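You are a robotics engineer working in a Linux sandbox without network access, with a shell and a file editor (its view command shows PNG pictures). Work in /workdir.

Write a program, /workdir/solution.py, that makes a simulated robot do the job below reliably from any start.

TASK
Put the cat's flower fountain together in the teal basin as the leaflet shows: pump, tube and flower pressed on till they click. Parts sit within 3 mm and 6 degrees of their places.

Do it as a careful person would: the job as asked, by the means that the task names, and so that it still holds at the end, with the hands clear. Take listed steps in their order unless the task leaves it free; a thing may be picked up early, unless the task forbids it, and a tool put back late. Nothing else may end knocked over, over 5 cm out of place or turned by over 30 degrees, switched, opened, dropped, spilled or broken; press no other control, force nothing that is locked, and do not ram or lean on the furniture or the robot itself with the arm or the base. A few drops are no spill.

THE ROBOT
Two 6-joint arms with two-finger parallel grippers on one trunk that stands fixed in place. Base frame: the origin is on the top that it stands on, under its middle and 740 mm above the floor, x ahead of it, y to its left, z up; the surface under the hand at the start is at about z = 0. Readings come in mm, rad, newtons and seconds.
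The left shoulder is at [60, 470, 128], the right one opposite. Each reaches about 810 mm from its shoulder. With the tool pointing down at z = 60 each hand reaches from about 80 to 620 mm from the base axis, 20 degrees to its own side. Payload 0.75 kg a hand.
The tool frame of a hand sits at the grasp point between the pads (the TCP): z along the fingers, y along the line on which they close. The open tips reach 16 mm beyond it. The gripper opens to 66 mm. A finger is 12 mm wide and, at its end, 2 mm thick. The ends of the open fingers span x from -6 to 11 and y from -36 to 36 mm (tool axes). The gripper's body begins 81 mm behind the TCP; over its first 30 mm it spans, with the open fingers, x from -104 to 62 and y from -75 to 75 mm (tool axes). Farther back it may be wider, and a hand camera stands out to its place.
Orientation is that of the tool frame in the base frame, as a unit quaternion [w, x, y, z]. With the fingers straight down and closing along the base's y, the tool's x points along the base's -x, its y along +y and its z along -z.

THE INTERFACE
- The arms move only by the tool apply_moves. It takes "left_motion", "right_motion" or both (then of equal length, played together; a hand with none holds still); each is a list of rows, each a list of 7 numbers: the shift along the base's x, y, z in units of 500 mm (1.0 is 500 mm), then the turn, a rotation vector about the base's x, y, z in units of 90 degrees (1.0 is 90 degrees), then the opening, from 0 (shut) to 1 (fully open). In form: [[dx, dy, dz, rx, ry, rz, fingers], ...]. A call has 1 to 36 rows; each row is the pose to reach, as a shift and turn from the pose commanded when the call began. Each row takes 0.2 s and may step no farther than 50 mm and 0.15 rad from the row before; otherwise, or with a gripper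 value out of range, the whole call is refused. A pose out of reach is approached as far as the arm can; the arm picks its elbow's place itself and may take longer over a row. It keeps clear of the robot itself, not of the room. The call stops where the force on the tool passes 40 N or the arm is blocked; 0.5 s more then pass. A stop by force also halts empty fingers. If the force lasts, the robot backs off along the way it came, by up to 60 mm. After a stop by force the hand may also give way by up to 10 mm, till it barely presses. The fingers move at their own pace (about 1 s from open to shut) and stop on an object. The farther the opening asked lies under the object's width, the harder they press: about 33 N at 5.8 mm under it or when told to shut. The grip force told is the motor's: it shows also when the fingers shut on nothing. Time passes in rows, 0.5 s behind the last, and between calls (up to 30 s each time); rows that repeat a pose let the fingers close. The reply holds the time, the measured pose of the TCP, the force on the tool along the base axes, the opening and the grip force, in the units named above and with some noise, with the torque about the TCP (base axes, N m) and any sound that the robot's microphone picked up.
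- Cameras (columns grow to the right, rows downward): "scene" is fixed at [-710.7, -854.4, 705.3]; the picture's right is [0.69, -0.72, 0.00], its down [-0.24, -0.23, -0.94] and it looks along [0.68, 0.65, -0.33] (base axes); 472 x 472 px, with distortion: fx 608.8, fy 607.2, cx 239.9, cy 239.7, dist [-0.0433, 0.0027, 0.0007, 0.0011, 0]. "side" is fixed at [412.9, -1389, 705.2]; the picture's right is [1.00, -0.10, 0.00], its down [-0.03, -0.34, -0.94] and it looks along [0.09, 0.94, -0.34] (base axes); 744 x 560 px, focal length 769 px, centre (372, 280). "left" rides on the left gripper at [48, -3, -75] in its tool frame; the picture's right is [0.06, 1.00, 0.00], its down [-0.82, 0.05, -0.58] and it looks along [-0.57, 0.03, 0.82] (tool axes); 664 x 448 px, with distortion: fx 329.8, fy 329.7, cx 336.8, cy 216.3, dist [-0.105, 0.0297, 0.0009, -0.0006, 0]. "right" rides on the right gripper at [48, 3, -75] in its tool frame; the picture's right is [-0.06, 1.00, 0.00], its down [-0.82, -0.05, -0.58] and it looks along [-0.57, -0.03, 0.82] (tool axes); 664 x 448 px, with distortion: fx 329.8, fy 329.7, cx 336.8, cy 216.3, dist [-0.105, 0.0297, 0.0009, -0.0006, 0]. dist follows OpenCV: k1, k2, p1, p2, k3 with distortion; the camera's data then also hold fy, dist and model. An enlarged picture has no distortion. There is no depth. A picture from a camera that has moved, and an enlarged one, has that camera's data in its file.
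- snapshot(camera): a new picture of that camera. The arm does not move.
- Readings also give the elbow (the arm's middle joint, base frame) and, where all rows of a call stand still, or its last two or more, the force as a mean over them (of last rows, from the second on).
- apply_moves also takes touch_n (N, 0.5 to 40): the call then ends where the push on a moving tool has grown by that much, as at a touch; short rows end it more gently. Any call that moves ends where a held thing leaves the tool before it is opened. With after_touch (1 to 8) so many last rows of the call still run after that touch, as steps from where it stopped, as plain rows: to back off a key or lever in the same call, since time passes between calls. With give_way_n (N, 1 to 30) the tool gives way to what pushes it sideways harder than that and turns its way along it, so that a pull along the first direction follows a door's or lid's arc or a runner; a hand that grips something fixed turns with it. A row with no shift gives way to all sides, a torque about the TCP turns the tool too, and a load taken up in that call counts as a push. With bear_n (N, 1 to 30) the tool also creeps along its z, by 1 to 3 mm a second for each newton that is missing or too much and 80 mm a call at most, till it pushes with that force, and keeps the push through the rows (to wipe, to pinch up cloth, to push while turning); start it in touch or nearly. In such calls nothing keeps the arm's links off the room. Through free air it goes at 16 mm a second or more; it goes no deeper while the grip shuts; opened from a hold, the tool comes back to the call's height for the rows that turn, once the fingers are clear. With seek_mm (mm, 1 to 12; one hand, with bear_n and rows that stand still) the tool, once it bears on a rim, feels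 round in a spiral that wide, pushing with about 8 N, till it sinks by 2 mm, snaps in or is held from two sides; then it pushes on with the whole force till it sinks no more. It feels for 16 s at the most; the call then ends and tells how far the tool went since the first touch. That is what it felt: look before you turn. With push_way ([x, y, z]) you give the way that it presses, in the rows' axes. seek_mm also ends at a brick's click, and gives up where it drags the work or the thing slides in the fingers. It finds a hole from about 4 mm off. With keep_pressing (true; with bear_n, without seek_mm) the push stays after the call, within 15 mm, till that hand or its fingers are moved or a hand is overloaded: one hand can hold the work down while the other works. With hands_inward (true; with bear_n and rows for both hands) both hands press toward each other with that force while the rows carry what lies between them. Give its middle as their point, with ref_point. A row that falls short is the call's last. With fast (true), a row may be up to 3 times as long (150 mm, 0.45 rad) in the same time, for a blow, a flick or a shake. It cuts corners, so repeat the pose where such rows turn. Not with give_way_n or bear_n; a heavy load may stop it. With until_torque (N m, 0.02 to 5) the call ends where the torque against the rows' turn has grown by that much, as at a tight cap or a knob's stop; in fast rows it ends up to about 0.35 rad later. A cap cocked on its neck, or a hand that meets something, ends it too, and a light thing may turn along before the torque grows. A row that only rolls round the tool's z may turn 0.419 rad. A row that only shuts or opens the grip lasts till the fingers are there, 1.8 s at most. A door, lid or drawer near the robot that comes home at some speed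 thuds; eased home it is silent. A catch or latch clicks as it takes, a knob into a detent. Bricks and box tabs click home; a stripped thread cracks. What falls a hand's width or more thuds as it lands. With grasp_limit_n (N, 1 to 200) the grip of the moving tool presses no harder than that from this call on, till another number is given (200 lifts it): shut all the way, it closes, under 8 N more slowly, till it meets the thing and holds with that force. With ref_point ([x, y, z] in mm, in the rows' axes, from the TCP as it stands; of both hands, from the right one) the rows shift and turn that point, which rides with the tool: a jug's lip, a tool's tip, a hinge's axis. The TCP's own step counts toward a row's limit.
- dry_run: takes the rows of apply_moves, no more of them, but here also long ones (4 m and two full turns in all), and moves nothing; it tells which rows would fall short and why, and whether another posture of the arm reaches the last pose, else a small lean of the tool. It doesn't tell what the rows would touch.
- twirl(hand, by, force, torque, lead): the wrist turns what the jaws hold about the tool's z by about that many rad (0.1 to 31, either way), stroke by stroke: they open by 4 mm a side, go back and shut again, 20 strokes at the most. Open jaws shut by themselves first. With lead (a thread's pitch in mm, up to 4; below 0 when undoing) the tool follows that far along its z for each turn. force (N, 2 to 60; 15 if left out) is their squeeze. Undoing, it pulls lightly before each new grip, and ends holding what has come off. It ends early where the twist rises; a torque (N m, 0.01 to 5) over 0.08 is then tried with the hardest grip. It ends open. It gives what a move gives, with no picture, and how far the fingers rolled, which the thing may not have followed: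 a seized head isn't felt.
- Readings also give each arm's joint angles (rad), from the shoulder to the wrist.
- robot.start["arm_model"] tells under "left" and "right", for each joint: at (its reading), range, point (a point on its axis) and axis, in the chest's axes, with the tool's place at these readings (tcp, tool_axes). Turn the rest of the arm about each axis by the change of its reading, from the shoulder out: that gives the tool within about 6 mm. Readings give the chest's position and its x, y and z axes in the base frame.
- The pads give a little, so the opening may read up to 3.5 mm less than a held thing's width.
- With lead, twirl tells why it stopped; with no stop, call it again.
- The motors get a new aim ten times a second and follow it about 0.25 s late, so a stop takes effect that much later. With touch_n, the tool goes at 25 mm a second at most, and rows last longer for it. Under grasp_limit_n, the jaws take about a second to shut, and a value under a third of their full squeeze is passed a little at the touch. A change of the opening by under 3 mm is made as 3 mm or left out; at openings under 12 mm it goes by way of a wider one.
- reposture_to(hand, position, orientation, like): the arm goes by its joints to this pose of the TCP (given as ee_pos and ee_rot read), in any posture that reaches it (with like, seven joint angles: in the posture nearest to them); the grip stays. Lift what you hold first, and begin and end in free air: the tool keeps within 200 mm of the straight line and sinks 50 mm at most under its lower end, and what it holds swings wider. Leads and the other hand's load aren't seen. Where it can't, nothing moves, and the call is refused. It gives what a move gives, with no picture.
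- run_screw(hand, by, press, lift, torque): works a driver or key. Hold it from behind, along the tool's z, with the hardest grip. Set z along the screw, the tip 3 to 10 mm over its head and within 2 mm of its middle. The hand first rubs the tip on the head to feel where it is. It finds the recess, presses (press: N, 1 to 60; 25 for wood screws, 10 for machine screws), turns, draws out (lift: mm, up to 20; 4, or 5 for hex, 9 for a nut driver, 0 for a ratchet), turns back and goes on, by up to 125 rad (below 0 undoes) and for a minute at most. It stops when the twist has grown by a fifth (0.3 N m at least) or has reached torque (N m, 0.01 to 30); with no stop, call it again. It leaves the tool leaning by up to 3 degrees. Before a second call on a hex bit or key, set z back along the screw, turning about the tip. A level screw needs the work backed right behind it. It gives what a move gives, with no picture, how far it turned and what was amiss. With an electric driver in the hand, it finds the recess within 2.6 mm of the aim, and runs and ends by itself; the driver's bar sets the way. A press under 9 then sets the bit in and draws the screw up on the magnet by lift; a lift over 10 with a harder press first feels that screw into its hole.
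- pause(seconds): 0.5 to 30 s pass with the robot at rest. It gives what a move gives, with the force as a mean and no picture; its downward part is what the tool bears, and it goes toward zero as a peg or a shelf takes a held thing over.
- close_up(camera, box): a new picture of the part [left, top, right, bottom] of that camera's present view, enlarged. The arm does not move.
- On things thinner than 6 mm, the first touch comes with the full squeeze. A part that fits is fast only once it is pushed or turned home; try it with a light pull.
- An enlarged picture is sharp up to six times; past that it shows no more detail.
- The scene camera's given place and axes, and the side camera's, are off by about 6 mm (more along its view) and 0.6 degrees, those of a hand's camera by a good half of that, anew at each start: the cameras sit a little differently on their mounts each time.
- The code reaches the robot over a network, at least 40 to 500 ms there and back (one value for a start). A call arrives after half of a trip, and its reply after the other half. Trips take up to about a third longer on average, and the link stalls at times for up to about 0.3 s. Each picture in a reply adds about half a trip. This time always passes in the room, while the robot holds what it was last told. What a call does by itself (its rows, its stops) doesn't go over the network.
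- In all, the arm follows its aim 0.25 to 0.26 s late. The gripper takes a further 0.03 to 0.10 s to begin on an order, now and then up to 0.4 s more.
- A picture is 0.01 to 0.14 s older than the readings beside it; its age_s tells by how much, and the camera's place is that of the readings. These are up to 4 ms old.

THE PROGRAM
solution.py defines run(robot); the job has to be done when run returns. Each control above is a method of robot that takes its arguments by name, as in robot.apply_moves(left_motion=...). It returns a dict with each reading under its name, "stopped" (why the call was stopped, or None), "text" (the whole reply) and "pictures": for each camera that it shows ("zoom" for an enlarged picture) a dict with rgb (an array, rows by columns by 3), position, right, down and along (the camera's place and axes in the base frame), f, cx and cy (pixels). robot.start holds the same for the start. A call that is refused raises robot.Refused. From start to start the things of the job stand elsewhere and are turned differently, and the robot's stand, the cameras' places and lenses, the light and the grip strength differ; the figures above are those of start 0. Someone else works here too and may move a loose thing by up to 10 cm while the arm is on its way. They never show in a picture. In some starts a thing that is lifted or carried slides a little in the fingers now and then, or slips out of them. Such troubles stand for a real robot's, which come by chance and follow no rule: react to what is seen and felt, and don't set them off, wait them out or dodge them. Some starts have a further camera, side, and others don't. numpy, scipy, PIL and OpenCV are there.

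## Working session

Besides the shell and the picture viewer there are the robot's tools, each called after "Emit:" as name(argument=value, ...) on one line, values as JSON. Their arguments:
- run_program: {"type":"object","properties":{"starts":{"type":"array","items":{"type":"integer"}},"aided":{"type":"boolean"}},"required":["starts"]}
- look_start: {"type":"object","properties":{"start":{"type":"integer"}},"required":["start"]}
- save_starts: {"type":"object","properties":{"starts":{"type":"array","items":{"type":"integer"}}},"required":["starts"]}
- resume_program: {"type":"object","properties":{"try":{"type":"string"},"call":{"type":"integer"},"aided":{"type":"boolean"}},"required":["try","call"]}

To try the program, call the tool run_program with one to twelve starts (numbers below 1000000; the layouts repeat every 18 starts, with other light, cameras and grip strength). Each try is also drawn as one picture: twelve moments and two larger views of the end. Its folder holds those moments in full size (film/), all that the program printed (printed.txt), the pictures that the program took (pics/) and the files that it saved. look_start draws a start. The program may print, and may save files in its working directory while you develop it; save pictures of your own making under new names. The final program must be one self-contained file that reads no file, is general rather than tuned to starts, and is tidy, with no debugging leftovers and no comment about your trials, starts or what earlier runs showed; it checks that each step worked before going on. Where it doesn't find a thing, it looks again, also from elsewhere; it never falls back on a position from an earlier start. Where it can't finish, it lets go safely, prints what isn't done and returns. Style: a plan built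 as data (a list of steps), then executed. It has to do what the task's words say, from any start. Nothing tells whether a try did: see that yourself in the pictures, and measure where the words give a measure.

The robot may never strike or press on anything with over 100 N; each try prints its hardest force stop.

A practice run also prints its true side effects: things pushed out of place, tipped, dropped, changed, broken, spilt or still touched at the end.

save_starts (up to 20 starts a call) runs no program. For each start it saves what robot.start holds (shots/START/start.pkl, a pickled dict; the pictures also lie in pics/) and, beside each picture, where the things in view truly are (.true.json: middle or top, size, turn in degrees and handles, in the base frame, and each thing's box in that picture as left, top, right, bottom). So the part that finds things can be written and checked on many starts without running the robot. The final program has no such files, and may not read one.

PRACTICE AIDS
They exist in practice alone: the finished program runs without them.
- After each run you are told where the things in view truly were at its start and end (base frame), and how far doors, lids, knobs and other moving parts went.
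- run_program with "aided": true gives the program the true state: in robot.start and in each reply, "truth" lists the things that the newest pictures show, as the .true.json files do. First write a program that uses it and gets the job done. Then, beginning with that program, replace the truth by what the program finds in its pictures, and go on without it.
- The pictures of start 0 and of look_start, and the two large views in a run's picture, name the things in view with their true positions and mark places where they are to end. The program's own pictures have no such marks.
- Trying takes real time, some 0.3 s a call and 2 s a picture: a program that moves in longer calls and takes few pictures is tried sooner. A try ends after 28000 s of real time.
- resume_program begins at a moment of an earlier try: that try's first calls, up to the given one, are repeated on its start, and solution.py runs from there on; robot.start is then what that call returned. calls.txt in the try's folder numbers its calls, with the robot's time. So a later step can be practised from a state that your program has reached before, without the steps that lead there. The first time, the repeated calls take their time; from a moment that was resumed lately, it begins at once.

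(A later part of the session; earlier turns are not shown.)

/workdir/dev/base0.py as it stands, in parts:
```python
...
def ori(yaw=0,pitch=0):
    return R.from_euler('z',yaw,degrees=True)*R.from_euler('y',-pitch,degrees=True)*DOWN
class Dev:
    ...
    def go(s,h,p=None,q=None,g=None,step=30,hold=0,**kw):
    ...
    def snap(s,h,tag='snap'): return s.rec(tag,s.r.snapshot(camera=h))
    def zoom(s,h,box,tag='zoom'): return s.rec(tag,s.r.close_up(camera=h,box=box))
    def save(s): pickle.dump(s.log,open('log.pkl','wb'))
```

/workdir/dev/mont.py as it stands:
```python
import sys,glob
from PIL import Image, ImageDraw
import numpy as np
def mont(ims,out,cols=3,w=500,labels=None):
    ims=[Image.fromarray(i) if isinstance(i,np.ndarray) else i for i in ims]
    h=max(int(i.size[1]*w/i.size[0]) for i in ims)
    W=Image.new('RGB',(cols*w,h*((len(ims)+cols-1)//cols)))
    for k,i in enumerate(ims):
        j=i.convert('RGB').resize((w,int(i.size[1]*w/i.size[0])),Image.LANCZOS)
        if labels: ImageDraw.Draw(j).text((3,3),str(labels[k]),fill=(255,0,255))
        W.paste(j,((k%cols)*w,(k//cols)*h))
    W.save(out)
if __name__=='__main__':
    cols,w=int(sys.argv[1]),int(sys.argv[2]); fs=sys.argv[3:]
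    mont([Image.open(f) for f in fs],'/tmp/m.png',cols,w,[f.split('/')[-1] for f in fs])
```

View /tmp/m.png

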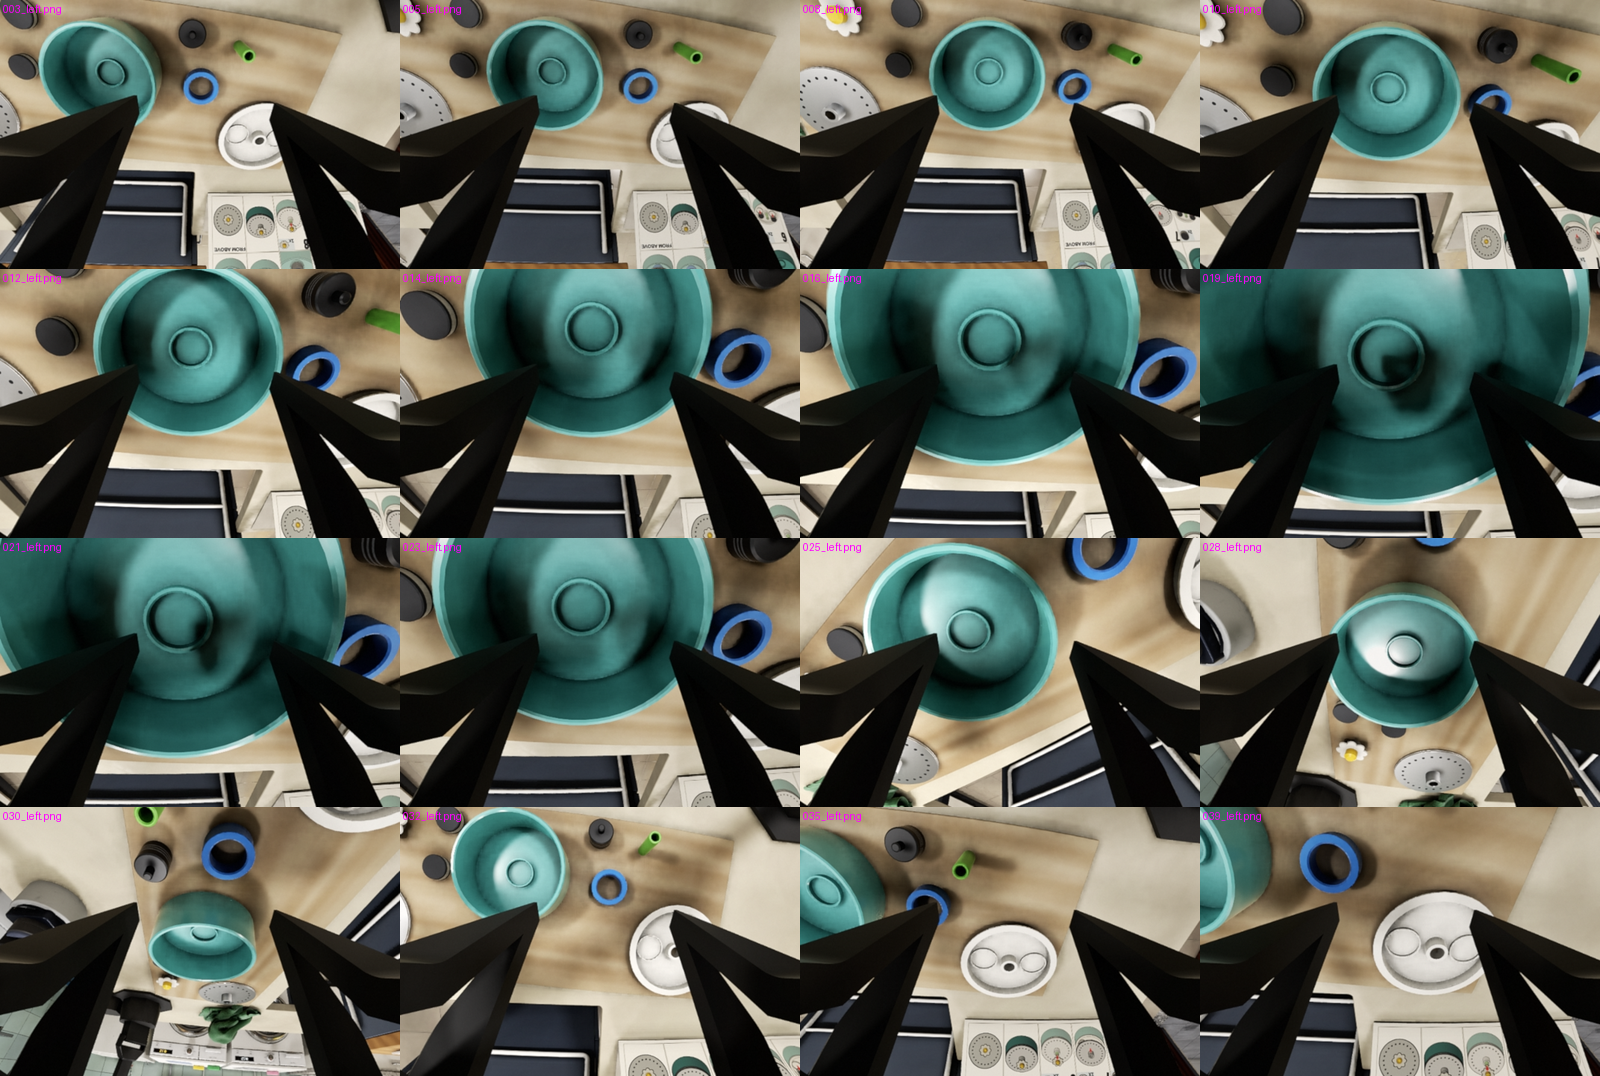

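```bash
cd /workdir; cat > dev/kin.py <<'E'
import numpy as np, pickle
from scipy.spatial.transform import Rotation as R
J=[0,1,3,4,5,6]
class Kin:
    def __init__(s,m,chest=np.array([0,0,128.])):
        s.at=np.array(m['at'])[J]; s.pt=np.array(m['point'])[J]+chest; s.ax=np.array(m['axis'])[J]
        s.ax/=np.linalg.norm(s.ax,axis=1)[:,None]
        s.tcp=np.array(m['tcp'])+chest; s.R=R.from_matrix(np.array(m['tool_axes']).T).as_matrix()
    def fk(s,q):
        M=np.eye(3); t=np.zeros(3); P=[];A=[]
        for i in range(6):
            P.append(M@s.pt[i]+t); A.append(M@s.ax[i])
            r=R.from_rotvec(s.ax[i]*(q[i]-s.at[i])).as_matrix()
            t=t+M@(s.pt[i]-r@s.pt[i]); M=M@r
        p=M@s.tcp+t
        Jm=np.array([np.r_[np.cross(a,p-o),a] for a,o in zip(A,P)]).T
        return p,M@s.R,Jm
    def ik(s,p,Rm,q):
        q=np.array(q,float)
        for _ in range(20):
            a,b,Jm=s.fk(q)
            e=np.r_[p-a,R.from_matrix(Rm@b.T).as_rotvec()]
            q+=np.linalg.solve(Jm,e)
        return q
def rot(q): return R.from_quat([q[1],q[2],q[3],q[0]]).as_matrix()
E
cat > dev/an1.py <<'E'
import sys; sys.path.insert(0,'dev')
from kin import *
np.set_printoptions(suppress=True,linewidth=200)
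st=pickle.load(open('shots/0/start.pkl','rb')); log=pickle.load(open('runs/003_start0/log.pkl','rb'))
h='left'
K=Kin(st['arm_model'][h]); prev=None;n=0
for tag,r,cmd in log:
    if tag!='move': continue
    q=np.array(r[h+'_joint angles'])[J]
    p,Rm,_=K.fk(q)
    qr=K.ik(np.array(r[h+'_ee_pos']),rot(r[h+'_ee_rot']),q)
    qc=K.ik(*cmd[h],q)
    if prev is not None and np.abs(qc-prev).max()>1e-6:
        print((p-r[h+'_ee_pos']).round(1),'dcmd',((qc-prev)*1e3).round(0),'cmd-read',((qc-qr)*1e3).round(1), 'read',(qr*1e3).round(1) if n>15 else ''); n+=1
    prev=qc
E
python3 dev/an1.py
```

```text
[ 0.2 -0.2 -0.1] dcmd [ 313. -175.  134.   -1.   20.  319.] cmd-read [ -4.9 -15.   11.7   2.6   2.1  -0.6] read 
[-0.4 -0.2  0.1] dcmd [  55.  258. -365.    0.  107.   55.] cmd-read [ 0.7  3.9 -5.   6.5  1.   4.2] read 
[ 0.1 -0.1 -0.5] dcmd [  35.  447. -789.    0.  342.   36.] cmd-read [  2.6  43.9 -84.1   7.4  39.8   6.4] read 
[0.4 0.1 0.4] dcmd [   0. -226.  633.   -0. -407.   -0.] cmd-read [  2.7 -24.4  13.2   6.9  -5.6   5.9] read 
[ 0.1  0.1 -0.6] dcmd [ -56.   20.  132.   -0. -153.  -56.] cmd-read [-2.6  3.4  1.5  6.3  1.4 -4.5] read 
[-0.3 -0.2  0.3] dcmd [-54.  50.  13.  -0. -63. -54.] cmd-read [-5.2 10.4 -8.7  5.3  6.7 -7.4] read 
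[-0.2 -0.3 -0.3] dcmd [ -0.  12.  79.   0. -91.  -0.] cmd-read [ -5.7  16.2 -16.3   6.5  11.1  -4.6] read 
[-0.5  0.4  0. ] dcmd [ -0.  22.  62.   0. -84.  -0.] cmd-read [ -5.8  21.3 -26.6   6.6  16.4  -5.3] read 
[-0.4  0.1 -0.5] dcmd [  0. -22. -62.  -0.  84.   0.] cmd-read [ -4.9  -0.2 -46.5   4.4  24.7  -3.6] read 
[ 0.4  0.5 -0.3] dcmd [  0. -12. -79.  -0.  91.   0.] cmd-read [ -4.4  -4.2 -44.6   3.9  22.4  -2.7] read 
[-0.1  0.1 -0.2] dcmd [ -30. -164.  178.   -0.  -14. -815.] cmd-read [ -2.4 -21.4   5.9 -11.2  -1.6  -7.5] read 
[ 0.4 -0.2  0.2] dcmd [ -17.  -75.   54.   -1.   21. -802.] cmd-read [  4.1 -26.8  17.4 -22.5 -16.3  -0.7] read 
[-0.2  0.1 -0.2] dcmd [-254. -532.  747.  249. -478. -348.] cmd-read [ 12.7 -14.9  23.7 -16.  -40.9  12.5] read 
[ 0.  -0.1 -0.1] dcmd [  -64.   727. -1312.   139.  1117.  1779.] cmd-read [-5.2  3.4 -3.4  2.2  6.6 -5. ] read 
[-0.3 -0.5  0.1] dcmd [ 265. -810. 1254. -387. -714.   87.] cmd-read [ 3.  -0.4 10.5 -0.1 -5.6  5. ] read 
[ 0.   0.2 -0.1] dcmd [-160.  250. -107.   -0. -143. -160.] cmd-read [ -4.   28.1 -29.6   0.4   4.3  -2.1] read 
[ 0.3  0.5 -0.3] dcmd [-2.  2. -2. -0.  0. -2.] cmd-read [ -5.6  18.2 -17.2   4.1  -3.   -2.7] read [ 936.6   16.9 1809.1   -3.4 1318.2  932.7]
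[ 0.3  0.3 -0.2] dcmd [-2.  2. -2. -0.  0. -2.] cmd-read [ -7.8  16.4 -15.4   4.1  -3.   -4.8] read [ 936.5   20.5 1804.9   -3.4 1318.7  932.6]
[0.3 0.  0.4] dcmd [-2.  2. -2. -0.  0. -2.] cmd-read [ -9.4  15.3 -14.5   4.1  -2.9  -4.4] read [ 936.    23.5 1801.6   -3.4 1319.   930. ]
[ 0.  -0.4  0.5] dcmd [-2.  2. -2. -0.  0. -2.] cmd-read [ -4.4  15.6 -14.5   1.2  -2.7  -2.7] read [ 928.7   25.1 1799.3   -0.6 1319.3  926.1]
[ 0.2 -0.4  0.6] dcmd [-2.  2. -2. -0.  0. -2.] cmd-read [ -2.7  18.5 -18.4  -1.2   1.5  -4.4] read [ 924.9   24.1 1800.8    1.9 1315.5  925.6]
[ 0.  -0.3 -0.2] dcmd [ 2. -2.  2.  0. -0.  2.] cmd-read [ -0.2  16.  -15.   -1.2   0.6  -1.9] read [ 924.6   24.7 1799.8    1.9 1316.   925.3]
[ 0.  -0.2 -0.2] dcmd [ 2. -2.  2.  0. -0.  2.] cmd-read [  1.8  13.9 -12.4  -1.2   0.1   0.1] read [ 924.8   24.9 1799.5    1.9 1316.1  925.5]
[-0.1 -0.1 -0.3] dcmd [ 2. -2.  2.  0. -0.  2.] cmd-read [ 4.1 11.6 -9.2 -1.2 -0.8  2.4] read [ 924.7   25.3 1798.7    1.9 1316.5  925.4]
[ 0.  -0.1 -0.3] dcmd [ 2. -2.  2.  0. -0.  2.] cmd-read [ 6.1  9.9 -7.1 -1.2 -1.2  4.4] read [ 924.9   25.1 1798.9    1.9 1316.5  925.7]
[ 0.   0.2 -0.3] dcmd [ 2. -2.  2.  0. -0.  2.] cmd-read [ 8.5  8.3 -5.1 -2.5 -0.   3.1] read [ 924.8   24.9 1799.2    3.2 1314.8  929.2]
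[ 0.1 -0.1 -0.1] dcmd [ 2. -2.  2.  0. -0.  2.] cmd-read [ 5.3  4.9 -1.6 -1.2 -1.7 -0.4] read [ 930.2   26.4 1798.1    1.9 1316.   934.9]
[-0.2  0.   0.2] dcmd [ 2. -2.  2.  0. -0.  2.] cmd-read [ 5.5  4.1 -3.3 -0.  -0.8 -0.5] read [ 932.2   25.3 1802.1    0.7 1314.6  937.3]
[-0.  -0.2  0.6] dcmd [-2. -3.  3. -0. -1. -2.] cmd-read [ 4.6  1.3 -1.3 -1.7 -1.2 -0.9] read [ 931.4   25.5 1803.3    2.4 1314.5  936. ]
[-0.3  0.1  0. ] dcmd [-2. -3.  3. -0. -1. -2.] cmd-read [ 2.9 -0.8  1.3 -1.7 -1.7 -2.7] read [ 931.5   25.1 1803.8    2.4 1314.4  936.1]
[ 0.1 -0.2  0.2] dcmd [-2. -3.  3. -0. -1. -2.] cmd-read [ 1.   1.2 -2.8 -1.7  0.5 -4.6] read [ 931.7   20.6 1811.1    2.4 1311.6  936.3]
[-0.   0.1 -0. ] dcmd [-2. -3.  3. -0. -1. -2.] cmd-read [-0.8 -0.2 -0.1 -1.7 -0.9 -6.4] read [ 931.8   19.4 1811.4    2.4 1312.4  936.5]
[ 0.1 -0.  -0. ] dcmd [-2. -3.  3. -0. -1. -2.] cmd-read [-2.5 -2.3  2.5 -1.7 -1.4 -8.1] read [ 931.9   19.  1812.     2.4 1312.3  936.5]
[ 0.1 -0.1 -0. ] dcmd [ 2.  3. -3.  0.  1.  2.] cmd-read [-0.7  0.5 -0.9 -1.7 -0.7 -6.2] read [ 931.7   18.7 1812.3    2.4 1312.3  936.3]
[-0.1 -0.  -0.3] dcmd [ 2.  3. -3.  0.  1.  2.] cmd-read [ 1.2  3.3 -4.4 -1.7 -0.1 -4.4] read [ 931.5   18.5 1812.6    2.4 1312.2  936.2]
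[-0.1 -0.  -0.3] dcmd [ 2.  3. -3.  0.  1.  2.] cmd-read [ 2.8  5.8 -7.5 -1.7  0.5 -2.7] read [ 931.5   18.5 1812.6    2.4 1312.2  936.2]
[-0.  -0.  -0.4] dcmd [ 2.  3. -3.  0.  1.  2.] cmd-read [  4.3   8.6 -10.6  -1.7   0.8  -1.3] read [ 931.8   18.2 1812.6    2.4 1312.5  936.4]
[-0.1 -0.5 -0.2] dcmd [ 2.  3. -3.  0.  1.  2.] cmd-read [  7.1  11.5 -13.8  -1.7   1.1   1.5] read [ 930.6   17.9 1812.6    2.3 1312.8  935.2]
[-0.1 -0.2 -0.3] dcmd [ 2.  3. -3.  0.  1.  2.] cmd-read [  7.9  13.3 -13.7  -1.7  -0.9   2.3] read [ 931.4   18.6 1809.3    2.3 1315.3  936.1]
[ 0.1 -0.2 -0.1] dcmd [ 2.  3. -3.  0.  1.  2.] cmd-read [  7.6  16.3 -14.2  -2.5   1.2   2.2] read [ 933.4   18.2 1806.7    3.1 1313.9  937.8]
[-0.2 -0.3 -0.2] dcmd [ 0. -1. -2. -0.  3.  0.] cmd-read [  6.8  15.4 -16.3  -1.2   2.4   1.1] read [ 934.2   18.2 1806.3    1.9 1315.9  938.9]
[-0.1 -0.1 -0.2] dcmd [ 0. -1. -2. -0.  3.  0.] cmd-read [  6.2  14.4 -13.2  -1.2   0.5   0.5] read [ 934.8   18.5 1800.9    1.9 1321.1  939.6]
[-0.1 -0.1 -0.4] dcmd [ 0. -1. -2. -0.  3.  0.] cmd-read [  6.2  13.7 -15.2  -1.2   3.1   0.5] read [ 934.8   18.3 1800.4    1.9 1321.8  939.6]
[ 0.2 -0.3  0.1] dcmd [ 0. -1. -2. -0.  3.  0.] cmd-read [  5.5  12.  -16.1  -0.4   1.3  -0.4] read [ 935.5   19.3 1798.9    1.1 1326.7  940.4]
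[ 0.3 -0.2  0.1] dcmd [ 0. -1. -2. -0.  3.  0.] cmd-read [  5.3  11.4 -18.9  -0.9   1.9  -0.5] read [ 935.7   19.1 1799.1    1.6 1329.5  940.5]
[ 0.3 -0.1 -0.1] dcmd [-0.  1.  2.  0. -3. -0.] cmd-read [  5.8  13.1 -16.8  -2.1  -0.3   0.3] read [ 935.2   18.1 1799.6    2.8 1328.3  939.7]
[0.3 0.  0.1] dcmd [-0.  1.  2.  0. -3. -0.] cmd-read [  4.8  13.6 -13.6  -0.4  -2.8  -1. ] read [ 936.1   18.5 1798.8    1.1 1327.6  941.1]
[-0.1  0.  -0.2] dcmd [-0.  1.  2.  0. -3. -0.] cmd-read [  6.   14.8 -10.9  -1.2  -2.2   0.3] read [ 935.    18.1 1798.6    1.9 1323.8  939.7]
[-0.1  0.2 -0. ] dcmd [-0.  1.  2.  0. -3. -0.] cmd-read [ 6.5 14.7 -7.8 -2.4 -3.7  1.1] read [ 934.5   19.  1797.8    3.1 1322.   938.9]
[ 0.2  0.4 -0. ] dcmd [-0.  1.  2.  0. -3. -0.] cmd-read [ 4.4 14.9 -4.6 -0.3 -3.1 -1.5] read [ 936.6   19.6 1797.1    1.  1318.2  941.6]
[ 0.   0.2 -0.1] dcmd [-0.  1.  2.  0. -3. -0.] cmd-read [ 4.8 15.4 -1.5  0.1 -3.9 -1.2] read [ 936.1   19.9 1796.4    0.6 1315.8  941.2]
[ 0.   0.3 -0. ] dcmd [-0.  1.  2.  0. -3. -0.] cmd-read [ 6.  16.6 -0.9 -2.3 -2.5  0.5] read [ 935.    19.6 1798.2    3.  1311.1  939.5]
[-0.2 -0.2  0.2] dcmd [-325. -250.  -66.   -0.  316. -325.] cmd-read [ 3.7 -2.5 -0.6 -8.1 -8.3 -2.8] read [ 612.4 -211.1 1731.8    8.6 1632.9  618.1]
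```

```bash
cd /workdir; cat > dev/exp2.py <<'E'
def proj(pic,P):
    v=np.array(P)-pic['position']; x=v@pic['right']/(v@pic['along']); y=v@pic['down']/(v@pic['along'])
    k=pic.get('dist',[0,0]); r2=x*x+y*y; s=1+k[0]*r2+k[1]*r2*r2
    return pic['cx']+pic['f']*x*s,pic['cy']+pic['f']*y*s,pic['f']/(v@pic['along'])
def run(robot):
    d=Dev(robot)
    T={}
    for t in robot.start['truth']: T.setdefault(t['name'],[]).append(np.array(t['centre']))
    d.go('left',[300,300,280],ori()); d.go('right',[330,-150,300],ori())
    sizes={'fountain basin':190,'foam collar':90,'filter dish':190,'charcoal pod':70,'drinking disc':190,'fountain pump':80,'riser tube':100,'flower spout':80}
    for cam in ('scene','side'):
        pic=robot.start['pictures'][cam]
        for n,sz in sizes.items():
            u,v,s=proj(pic,T[n][0]); w=max(sz*s/2,40); H,W=pic['rgb'].shape[:2]
            a=w*max(1,W/H)
            d.zoom(cam,[int(u-a),int(v-w),int(u+a),int(v+w)],n)
    for h,names in (('left',['filter dish','riser tube','fountain pump','foam collar','fountain basin']),('right',['drinking disc','flower spout','charcoal pod'])):
        for n in names:
            P=T[n][0]
            for dx,z,pit in ((0,130 if n!='riser tube' else 150,0),(-50 if P[0]>200 else -20,120,0),(40,135,-20)):
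                d.go(h,[P[0]+dx,P[1],z],ori(0,pit))
                r=d.snap(h,n); pic=r['pictures'][h]
                u,v,s=proj(pic,P); w=(45 if sizes[n]>150 else sizes[n]*.5)*s+12; a=w*664/448
                u=np.clip(u,a,664-a); v=np.clip(v,w,448-w)
                d.zoom(h,[int(u-a),int(v-w),int(u+a),int(v+w)],n)
        if h=='left': d.go(h,[254,-19,200]); d.go('left',[300,300,280],ori())
    d.save()
E
cat dev/base0.py dev/exp2.py > solution.py
```

```text
(no output)
```

Emit:
run_program(starts=[8], aided=true)

```text
start 8: the program ran to its end; ended at 64 s after 92 calls; force stops 0; side effects: none; picture: runs/004_start8/film.png
truly, at the start (base frame, mm): fountain basin middle [265.0, -25.0, 39.0], turned -90.0 degrees; foam collar middle [272.0, 120.0, 19.0], turned -90.0 degrees; filter dish middle [366.0, 247.0, 18.0], turned -90.0 degrees; charcoal pod middle [190.0, -147.0, 15.0], turned -90.0 degrees; charcoal pod middle [268.0, -167.0, 15.0], turned -90.0 degrees; drinking disc middle [364.0, -297.0, 21.0], turned -90.0 degrees; fountain pump middle [191.0, 97.0, 30.0], turned -90.0 degrees; riser tube middle [202.0, 170.0, 42.0], turned -90.0 degrees; flower spout middle [201.0, -237.0, 24.0], turned -90.0 degrees; flower fountain board middle [307.0, -25.0, 12.0], turned -90.0 degrees; green t-shirt middle [361.0, -502.0, 32.0], its own corners (two of the hem, then the upper outer ends) [[365.0, -581.0, 1.0], [357.0, -509.0, 1.0], [459.0, -453.0, 1.0], [284.0, -557.0, 1.0]], the middle of its top edge [383.0, -418.0, 5.0], 20% lying open; flower fountain leaflet middle [666.0, 364.0, 133.0], turned -91.0 degrees
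truly, at the end (base frame, mm): fountain basin middle [265.0, -25.0, 39.0], turned -90.0 degrees; foam collar middle [272.0, 120.0, 19.0], turned -90.0 degrees; filter dish middle [366.0, 247.0, 18.0], turned -90.0 degrees; charcoal pod middle [190.0, -147.0, 15.0], turned -90.0 degrees; charcoal pod middle [268.0, -167.0, 15.0], turned -90.0 degrees; drinking disc middle [364.0, -297.0, 21.0], turned -90.0 degrees; fountain pump middle [191.0, 97.0, 30.0], turned -90.0 degrees; riser tube middle [202.0, 170.0, 42.0], turned -90.0 degrees; flower spout middle [201.0, -237.0, 24.0], turned -90.0 degrees; flower fountain board middle [307.0, -25.0, 12.0], turned -90.0 degrees; green t-shirt middle [361.0, -502.0, 32.0], its own corners (two of the hem, then the upper outer ends) [[365.0, -581.0, 1.0], [357.0, -509.0, 1.0], [459.0, -453.0, 1.0], [284.0, -557.0, 1.0]], the middle of its top edge [383.0, -418.0, 5.0], 20% lying open; flower fountain leaflet middle [666.0, 364.0, 133.0], turned -91.0 degrees
cmd [316. 247. 120.] err [1.2 0.5 2.3] rot [-0.3  0.3  0. ] F [3.4, -2.2, 0.9] w 66.0 None
left cmd [406. 247. 135.] err [-4.3  2.7  2.1] rot [-0.   0.   0.5] F [-3.2, 1.1, -0.7] w 66.0 None
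left cmd [202. 170. 150.] err [0.3 0.5 1.3] rot [-0.1  0.  -0.2] F [0.7, -3.0, 0.8] w 66.0 None
left cmd [152. 170. 120.] err [0.5 1.1 2.9] rot [ 0.  -0.3 -0.1] F [1.1, -2.3, -0.2] w 66.0 None
left cmd [242. 170. 135.] err [-3.9  4.   0.7] rot [-0.1 -0.4  0.2] F [-2.1, 1.7, -0.5] w 66.0 None
left cmd [191.  97. 130.] err [-1.   5.3  0.5] rot [ 0.3  0.3 -0.3] F [-1.0, 3.0, -0.6] w 66.0 None
left cmd [171.  97. 120.] err [2.  0.6 2.4] rot [ 0.  -0.2 -0.3] F [1.5, -1.5, 0.2] w 66.0 None
left cmd [231.  97. 135.] err [-4.3  4.4 -0.6] rot [ 0.5 -0.8  0.3] F [-3.0, 2.9, -1.4] w 66.0 None
left cmd [272. 120. 130.] err [ 1.4  1.6 -2.3] rot [0.3 0.3 0. ] F [2.2, -3.1, 0.3] w 66.0 None
left cmd [222. 120. 120.] err [0.3 1.  0. ] rot [ 0.3  0.  -0.2] F [1.9, -4.3, -0.2] w 66.0 None
left cmd [312. 120. 135.] err [-2.8  4.6  0.3] rot [ 0.4 -0.4  0.5] F [-2.8, 2.9, -1.2] w 66.0 None
left cmd [265. -25. 130.] err [-2.7  5.6 -1.7] rot [ 0.3  0.2 -0.3] F [-2.8, 5.4, -1.4] w 66.0 None
left cmd [215. -25. 120.] err [ 0.9  1.1 -9.5] rot [ 0.9  0.2 -0.3] F [1.8, -5.2, 0.5] w 66.0 None
left cmd [305. -25. 135.] err [-9.9  3.7 -5. ] rot [ 0.5 -2.8  0.4] F [-1.8, 1.8, -0.9] w 66.0 None
left cmd [254. -19. 200.] err [ -7.8   1.4 -15.8] rot [ 1.7 -1.9  0.3] F [-0.7, 1.3, -1.3] w 66.0 None
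left cmd [300. 300. 280.] err [-11.7  -1.9   1.9] rot [-0.6 -2.2 -0.1] F [2.0, -1.3, 2.5] w 66.0 None
right cmd [ 364. -297.  130.] err [-0.3 -0.4  0.8] rot [0.1 0.5 0. ] F [2.6, 2.4, 0.8] w 66.0 None
right cmd [ 314. -297.  120.] err [ 0.4 -2.1  0.5] rot [0.2 0.3 0.1] F [2.2, 1.3, -0.2] w 66.0 None
right cmd [ 404. -297.  135.] err [-3.6 -1.8  1.9] rot [ 0.1  0.  -0.4] F [-2.5, -0.5, 0.1] w 66.0 None
right cmd [ 201. -237.  130.] err [-0.6 -0.5  3.4] rot [ 0.1 -0.1 -0.1] F [1.3, 1.6, 0.4] w 66.0 None
right cmd [ 151. -237.  120.] err [-0.2  0.2  4.3] rot [ 0.1 -0.3 -0.2] F [2.1, 2.5, 0.6] w 66.0 None
right cmd [ 241. -237.  135.] err [-2.2 -2.8  1.3] rot [ 0.1 -0.5 -0.5] F [-2.0, -1.5, -0.1] w 66.0 None
right cmd [ 190. -147.  130.] err [-1.6 -4.   2.7] rot [-0.1  0.1  0. ] F [-1.6, -1.9, -0.3] w 66.0 None
right cmd [ 170. -147.  120.] err [ 1.3 -0.4  1.8] rot [ 0.  -0.3  0. ] F [0.9, 2.4, 0.4] w 66.0 None
right cmd [ 230. -147.  135.] err [-1.1 -5.8  0.7] rot [ 0.  -0.4 -0.5] F [-1.5, -2.1, 0.1] w 66.0 None
```

```bash
cd /workdir; cat > dev/sh2.py <<'E'
import sys,pickle; sys.path.insert(0,'dev')
from mont import mont
log=pickle.load(open('runs/004_start8/log.pkl','rb'))
z=[(t,r['pictures']['zoom']['rgb']) for t,r,c in log if 'zoom' in r.get('pictures',{})]
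sel=[16+i for i in (0,2,3,5,6,8,9,11,12,14,15,17,18,20,21,23)]
mont([z[i][1] for i in sel],'/tmp/m.png',4,480,[f'{i} {z[i][0]}' for i in sel])
E
python3 dev/sh2.py
```

```text
(no output)
```

View /tmp/m.png

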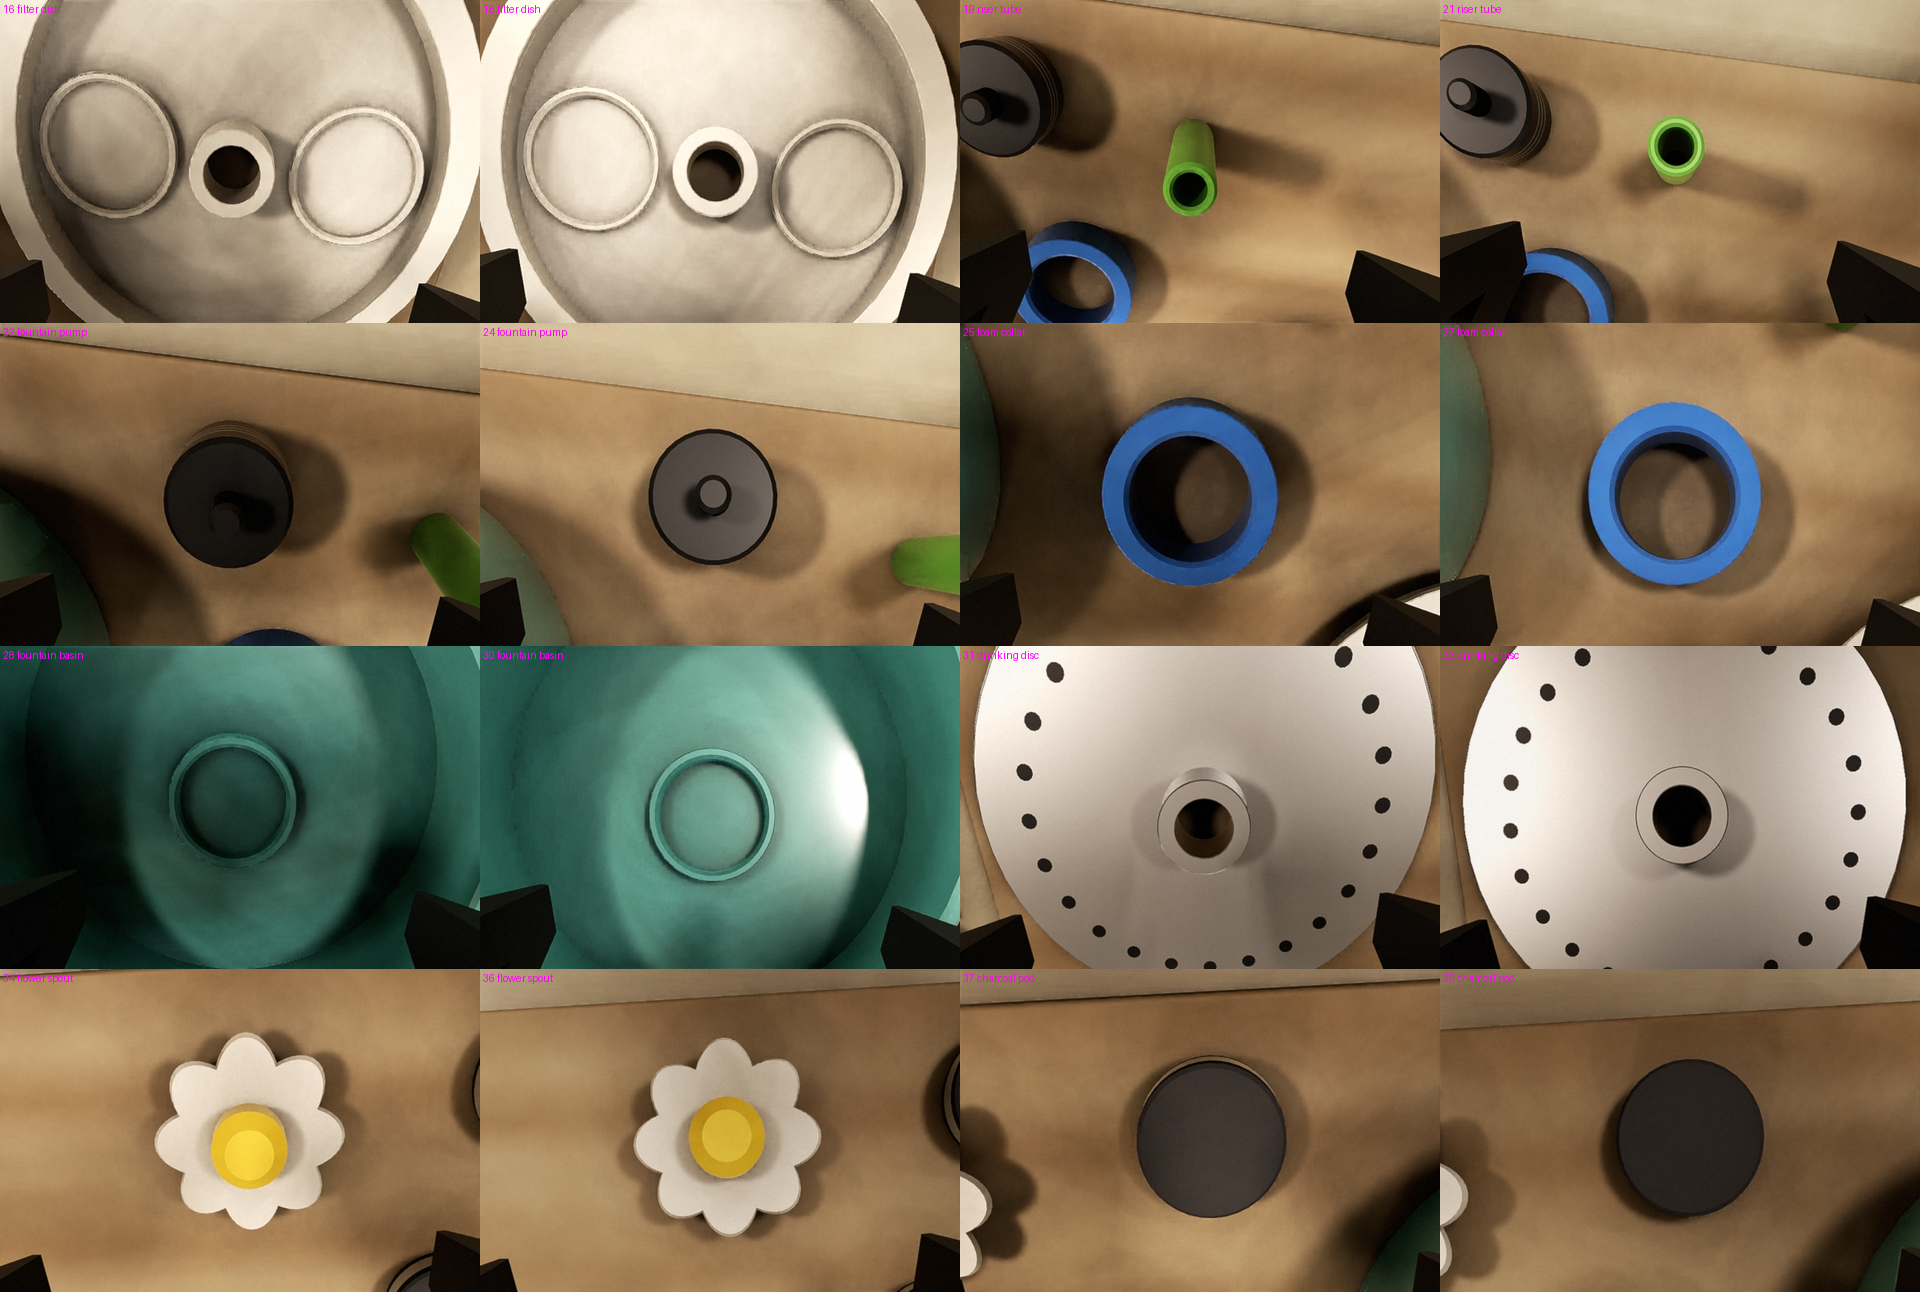

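```bash
cd /workdir; cat > dev/sh3.py <<'E'
import sys,pickle; sys.path.insert(0,'dev')
from mont import mont
import numpy as np
log=pickle.load(open('runs/003_start0/log.pkl','rb'))
z=[list(r['pictures'].values())[0]['rgb'] for t,r,c in log if t in('fing','fingz')]
g=lambda a:(255*(a/255.)**.55).astype(np.uint8)
mont([g(z[i]) for i in (0,2,6,1,3,7)],'/tmp/m.png',3,664)
ims=[]
for s in range(18):
    st=pickle.load(open(f'shots/{s}/start.pkl','rb'))
    ims.append(st['pictures']['left' if s%2 else 'right']['rgb'][:250])
mont(ims,'/tmp/n.png',3,500,list(range(18)))
E
python3 dev/sh3.py
```

```text
(no output)
```

View /tmp/m.png

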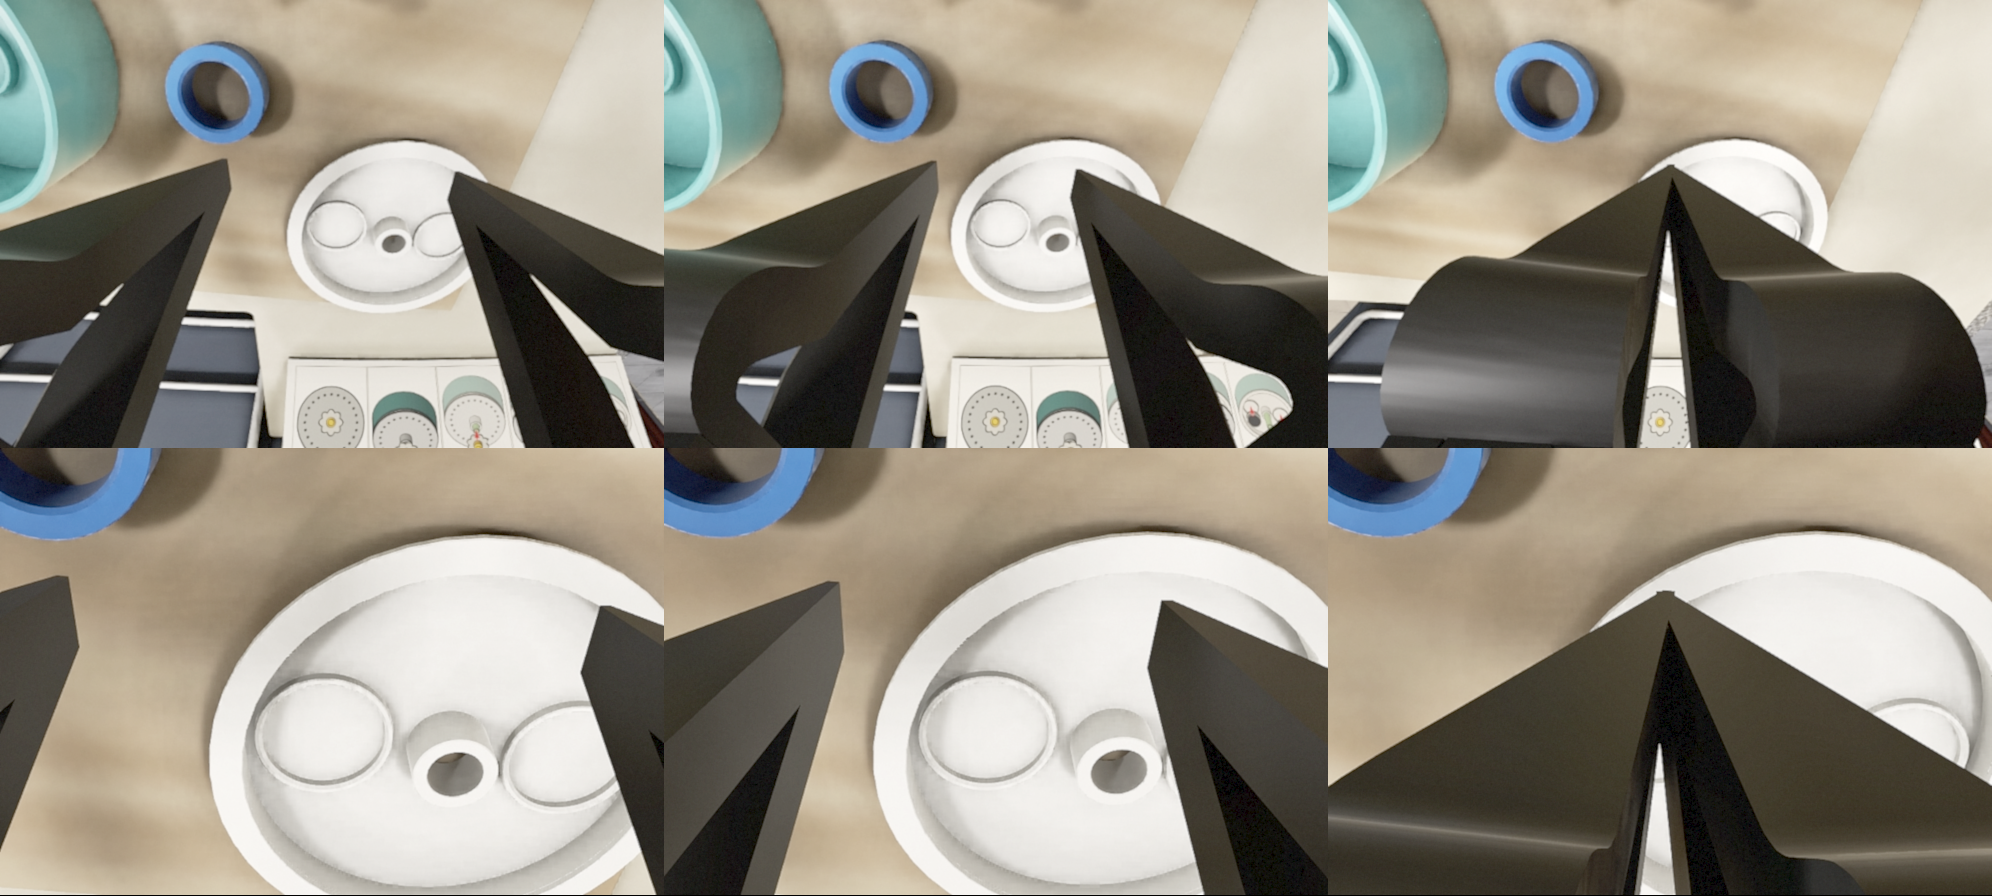

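View /tmp/n.png

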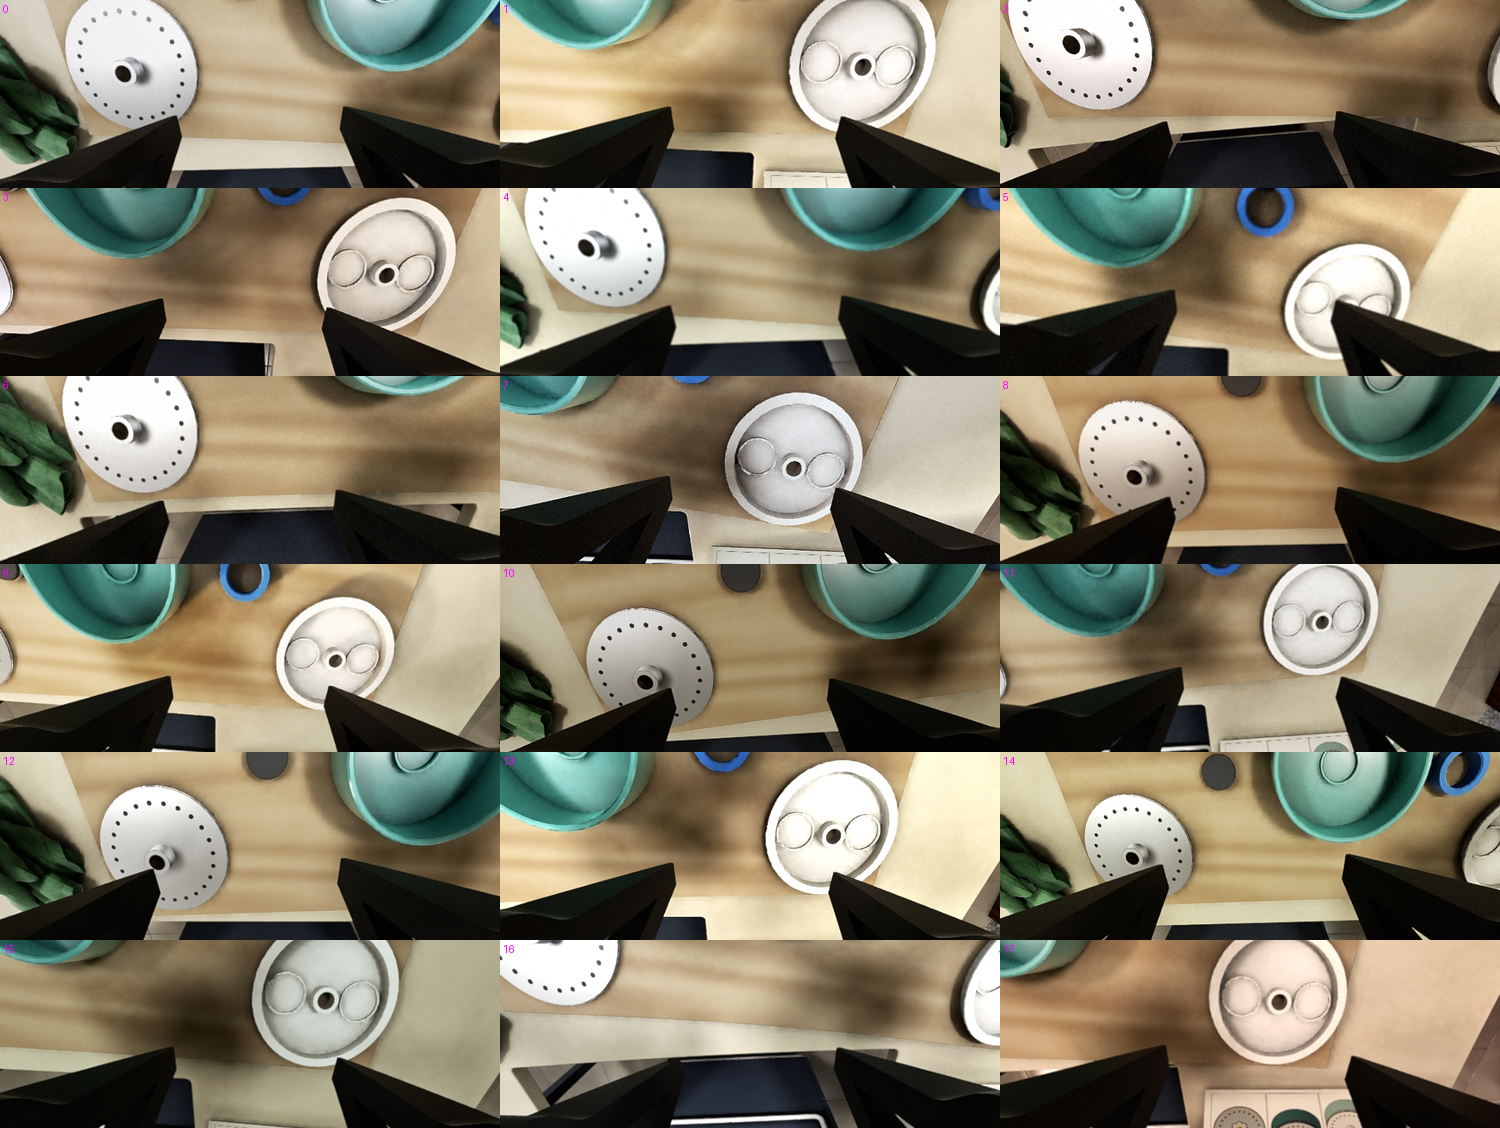

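```bash
cd /workdir; cat > dev/an2.py <<'E'
import sys; sys.path.insert(0,'dev')
from kin import *
import cv2
np.set_printoptions(suppress=True,linewidth=200,precision=2)
def proj(pic,P):
    Rc=np.array([pic['right'],pic['down'],pic['along']])
    K=np.array([[pic['f'],0,pic['cx']],[0,pic.get('fy',pic['f']),pic['cy']],[0,0,1]])
    return cv2.projectPoints((np.array(P)-pic['position'])@Rc.T,np.zeros(3),np.zeros(3),K,np.array(pic.get('dist',np.zeros(5)),float))[0][:,0]
ims=[]
for s in range(8):
    st=pickle.load(open(f'shots/{s}/start.pkl','rb'))
    for h in ('left','right'):
        pic=st['pictures'][h]; Rt=rot(st[h+'_ee_rot']); p=np.array(st[h+'_ee_pos'])
        print(s,h,(pic['position']-p)@Rt,pic['along']@Rt,pic['right']@Rt,pic['f'],pic['cx'],pic['cy'],pic['dist'])
        P=np.array([[x,y*33,16] for x in(6,-6) for y in (1,-1)])@Rt.T+p
        uv=proj(pic,P)
        im=cv2.resize(pic['rgb'][130:230,190:490],None,fx=3,fy=3,interpolation=cv2.INTER_CUBIC)
        for u,v in uv: cv2.circle(im,(int((u-190+.5)*3),int((v-130+.5)*3)),3,(255,0,0),-1)
        ims.append(im)
from mont import mont
mont(ims[:12],'/tmp/m.png',2,700)
E
python3 dev/an2.py
```

```text
0 left [ 47.83  -2.59 -74.59] [-0.57  0.03  0.82] [0.06 1.   0.  ] 329.8 336.8 216.3 [-0.1   0.03  0.   -0.    0.  ]
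0 right [ 47.42   2.19 -74.08] [-0.57 -0.03  0.82] [-0.06  1.    0.  ] 329.8 336.8 216.3 [-0.1   0.03  0.   -0.    0.  ]
1 left [ 48.03  -2.68 -74.89] [-0.57  0.03  0.82] [0.06 1.   0.  ] 329.8 336.8 216.3 [-0.1   0.03  0.   -0.    0.  ]
1 right [ 47.72   2.44 -74.19] [-0.57 -0.03  0.82] [-0.06  1.    0.  ] 329.8 336.8 216.3 [-0.1   0.03  0.   -0.    0.  ]
2 left [ 48.08  -2.98 -74.78] [-0.57  0.04  0.82] [ 0.06  1.   -0.  ] 329.8 336.8 216.3 [-0.1   0.03  0.   -0.    0.  ]
2 right [ 47.87   2.33 -74.18] [-0.57 -0.03  0.82] [-0.06  1.   -0.  ] 329.8 336.8 216.3 [-0.1   0.03  0.   -0.    0.  ]
3 left [ 48.02  -2.88 -74.7 ] [-0.57  0.03  0.82] [0.06 1.   0.  ] 329.8 336.8 216.3 [-0.1   0.03  0.   -0.    0.  ]
3 right [ 48.12   3.44 -74.29] [-0.58 -0.03  0.82] [-0.06  1.   -0.  ] 329.8 336.8 216.3 [-0.1   0.03  0.   -0.    0.  ]
4 left [ 47.99  -3.09 -74.79] [-0.57  0.03  0.82] [ 0.06  1.   -0.  ] 329.8 336.8 216.3 [-0.1   0.03  0.   -0.    0.  ]
4 right [ 47.21   3.04 -74.01] [-0.57 -0.03  0.82] [-0.06  1.   -0.  ] 329.8 336.8 216.3 [-0.1   0.03  0.   -0.    0.  ]
5 left [ 49.02  -2.85 -73.98] [-0.58  0.03  0.82] [0.06 1.   0.  ] 329.8 336.8 216.3 [-0.1   0.03  0.   -0.    0.  ]
5 right [ 47.52   3.24 -74.41] [-0.58 -0.03  0.82] [-0.06  1.   -0.  ] 329.8 336.8 216.3 [-0.1   0.03  0.   -0.    0.  ]
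6 left [ 47.88  -2.83 -74.78] [-0.57  0.04  0.82] [ 0.06  1.   -0.  ] 329.8 336.8 216.3 [-0.1   0.03  0.   -0.    0.  ]
6 right [ 47.16   2.64 -73.9 ] [-0.57 -0.03  0.82] [-0.06  1.   -0.  ] 329.8 336.8 216.3 [-0.1   0.03  0.   -0.    0.  ]
7 left [ 48.08  -2.74 -74.38] [-0.57  0.04  0.82] [ 0.06  1.   -0.  ] 329.8 336.8 216.3 [-0.1   0.03  0.   -0.    0.  ]
7 right [ 47.52   2.83 -74.3 ] [-0.57 -0.03  0.82] [-0.06  1.   -0.  ] 329.8 336.8 216.3 [-0.1   0.03  0.   -0.    0.  ]
```

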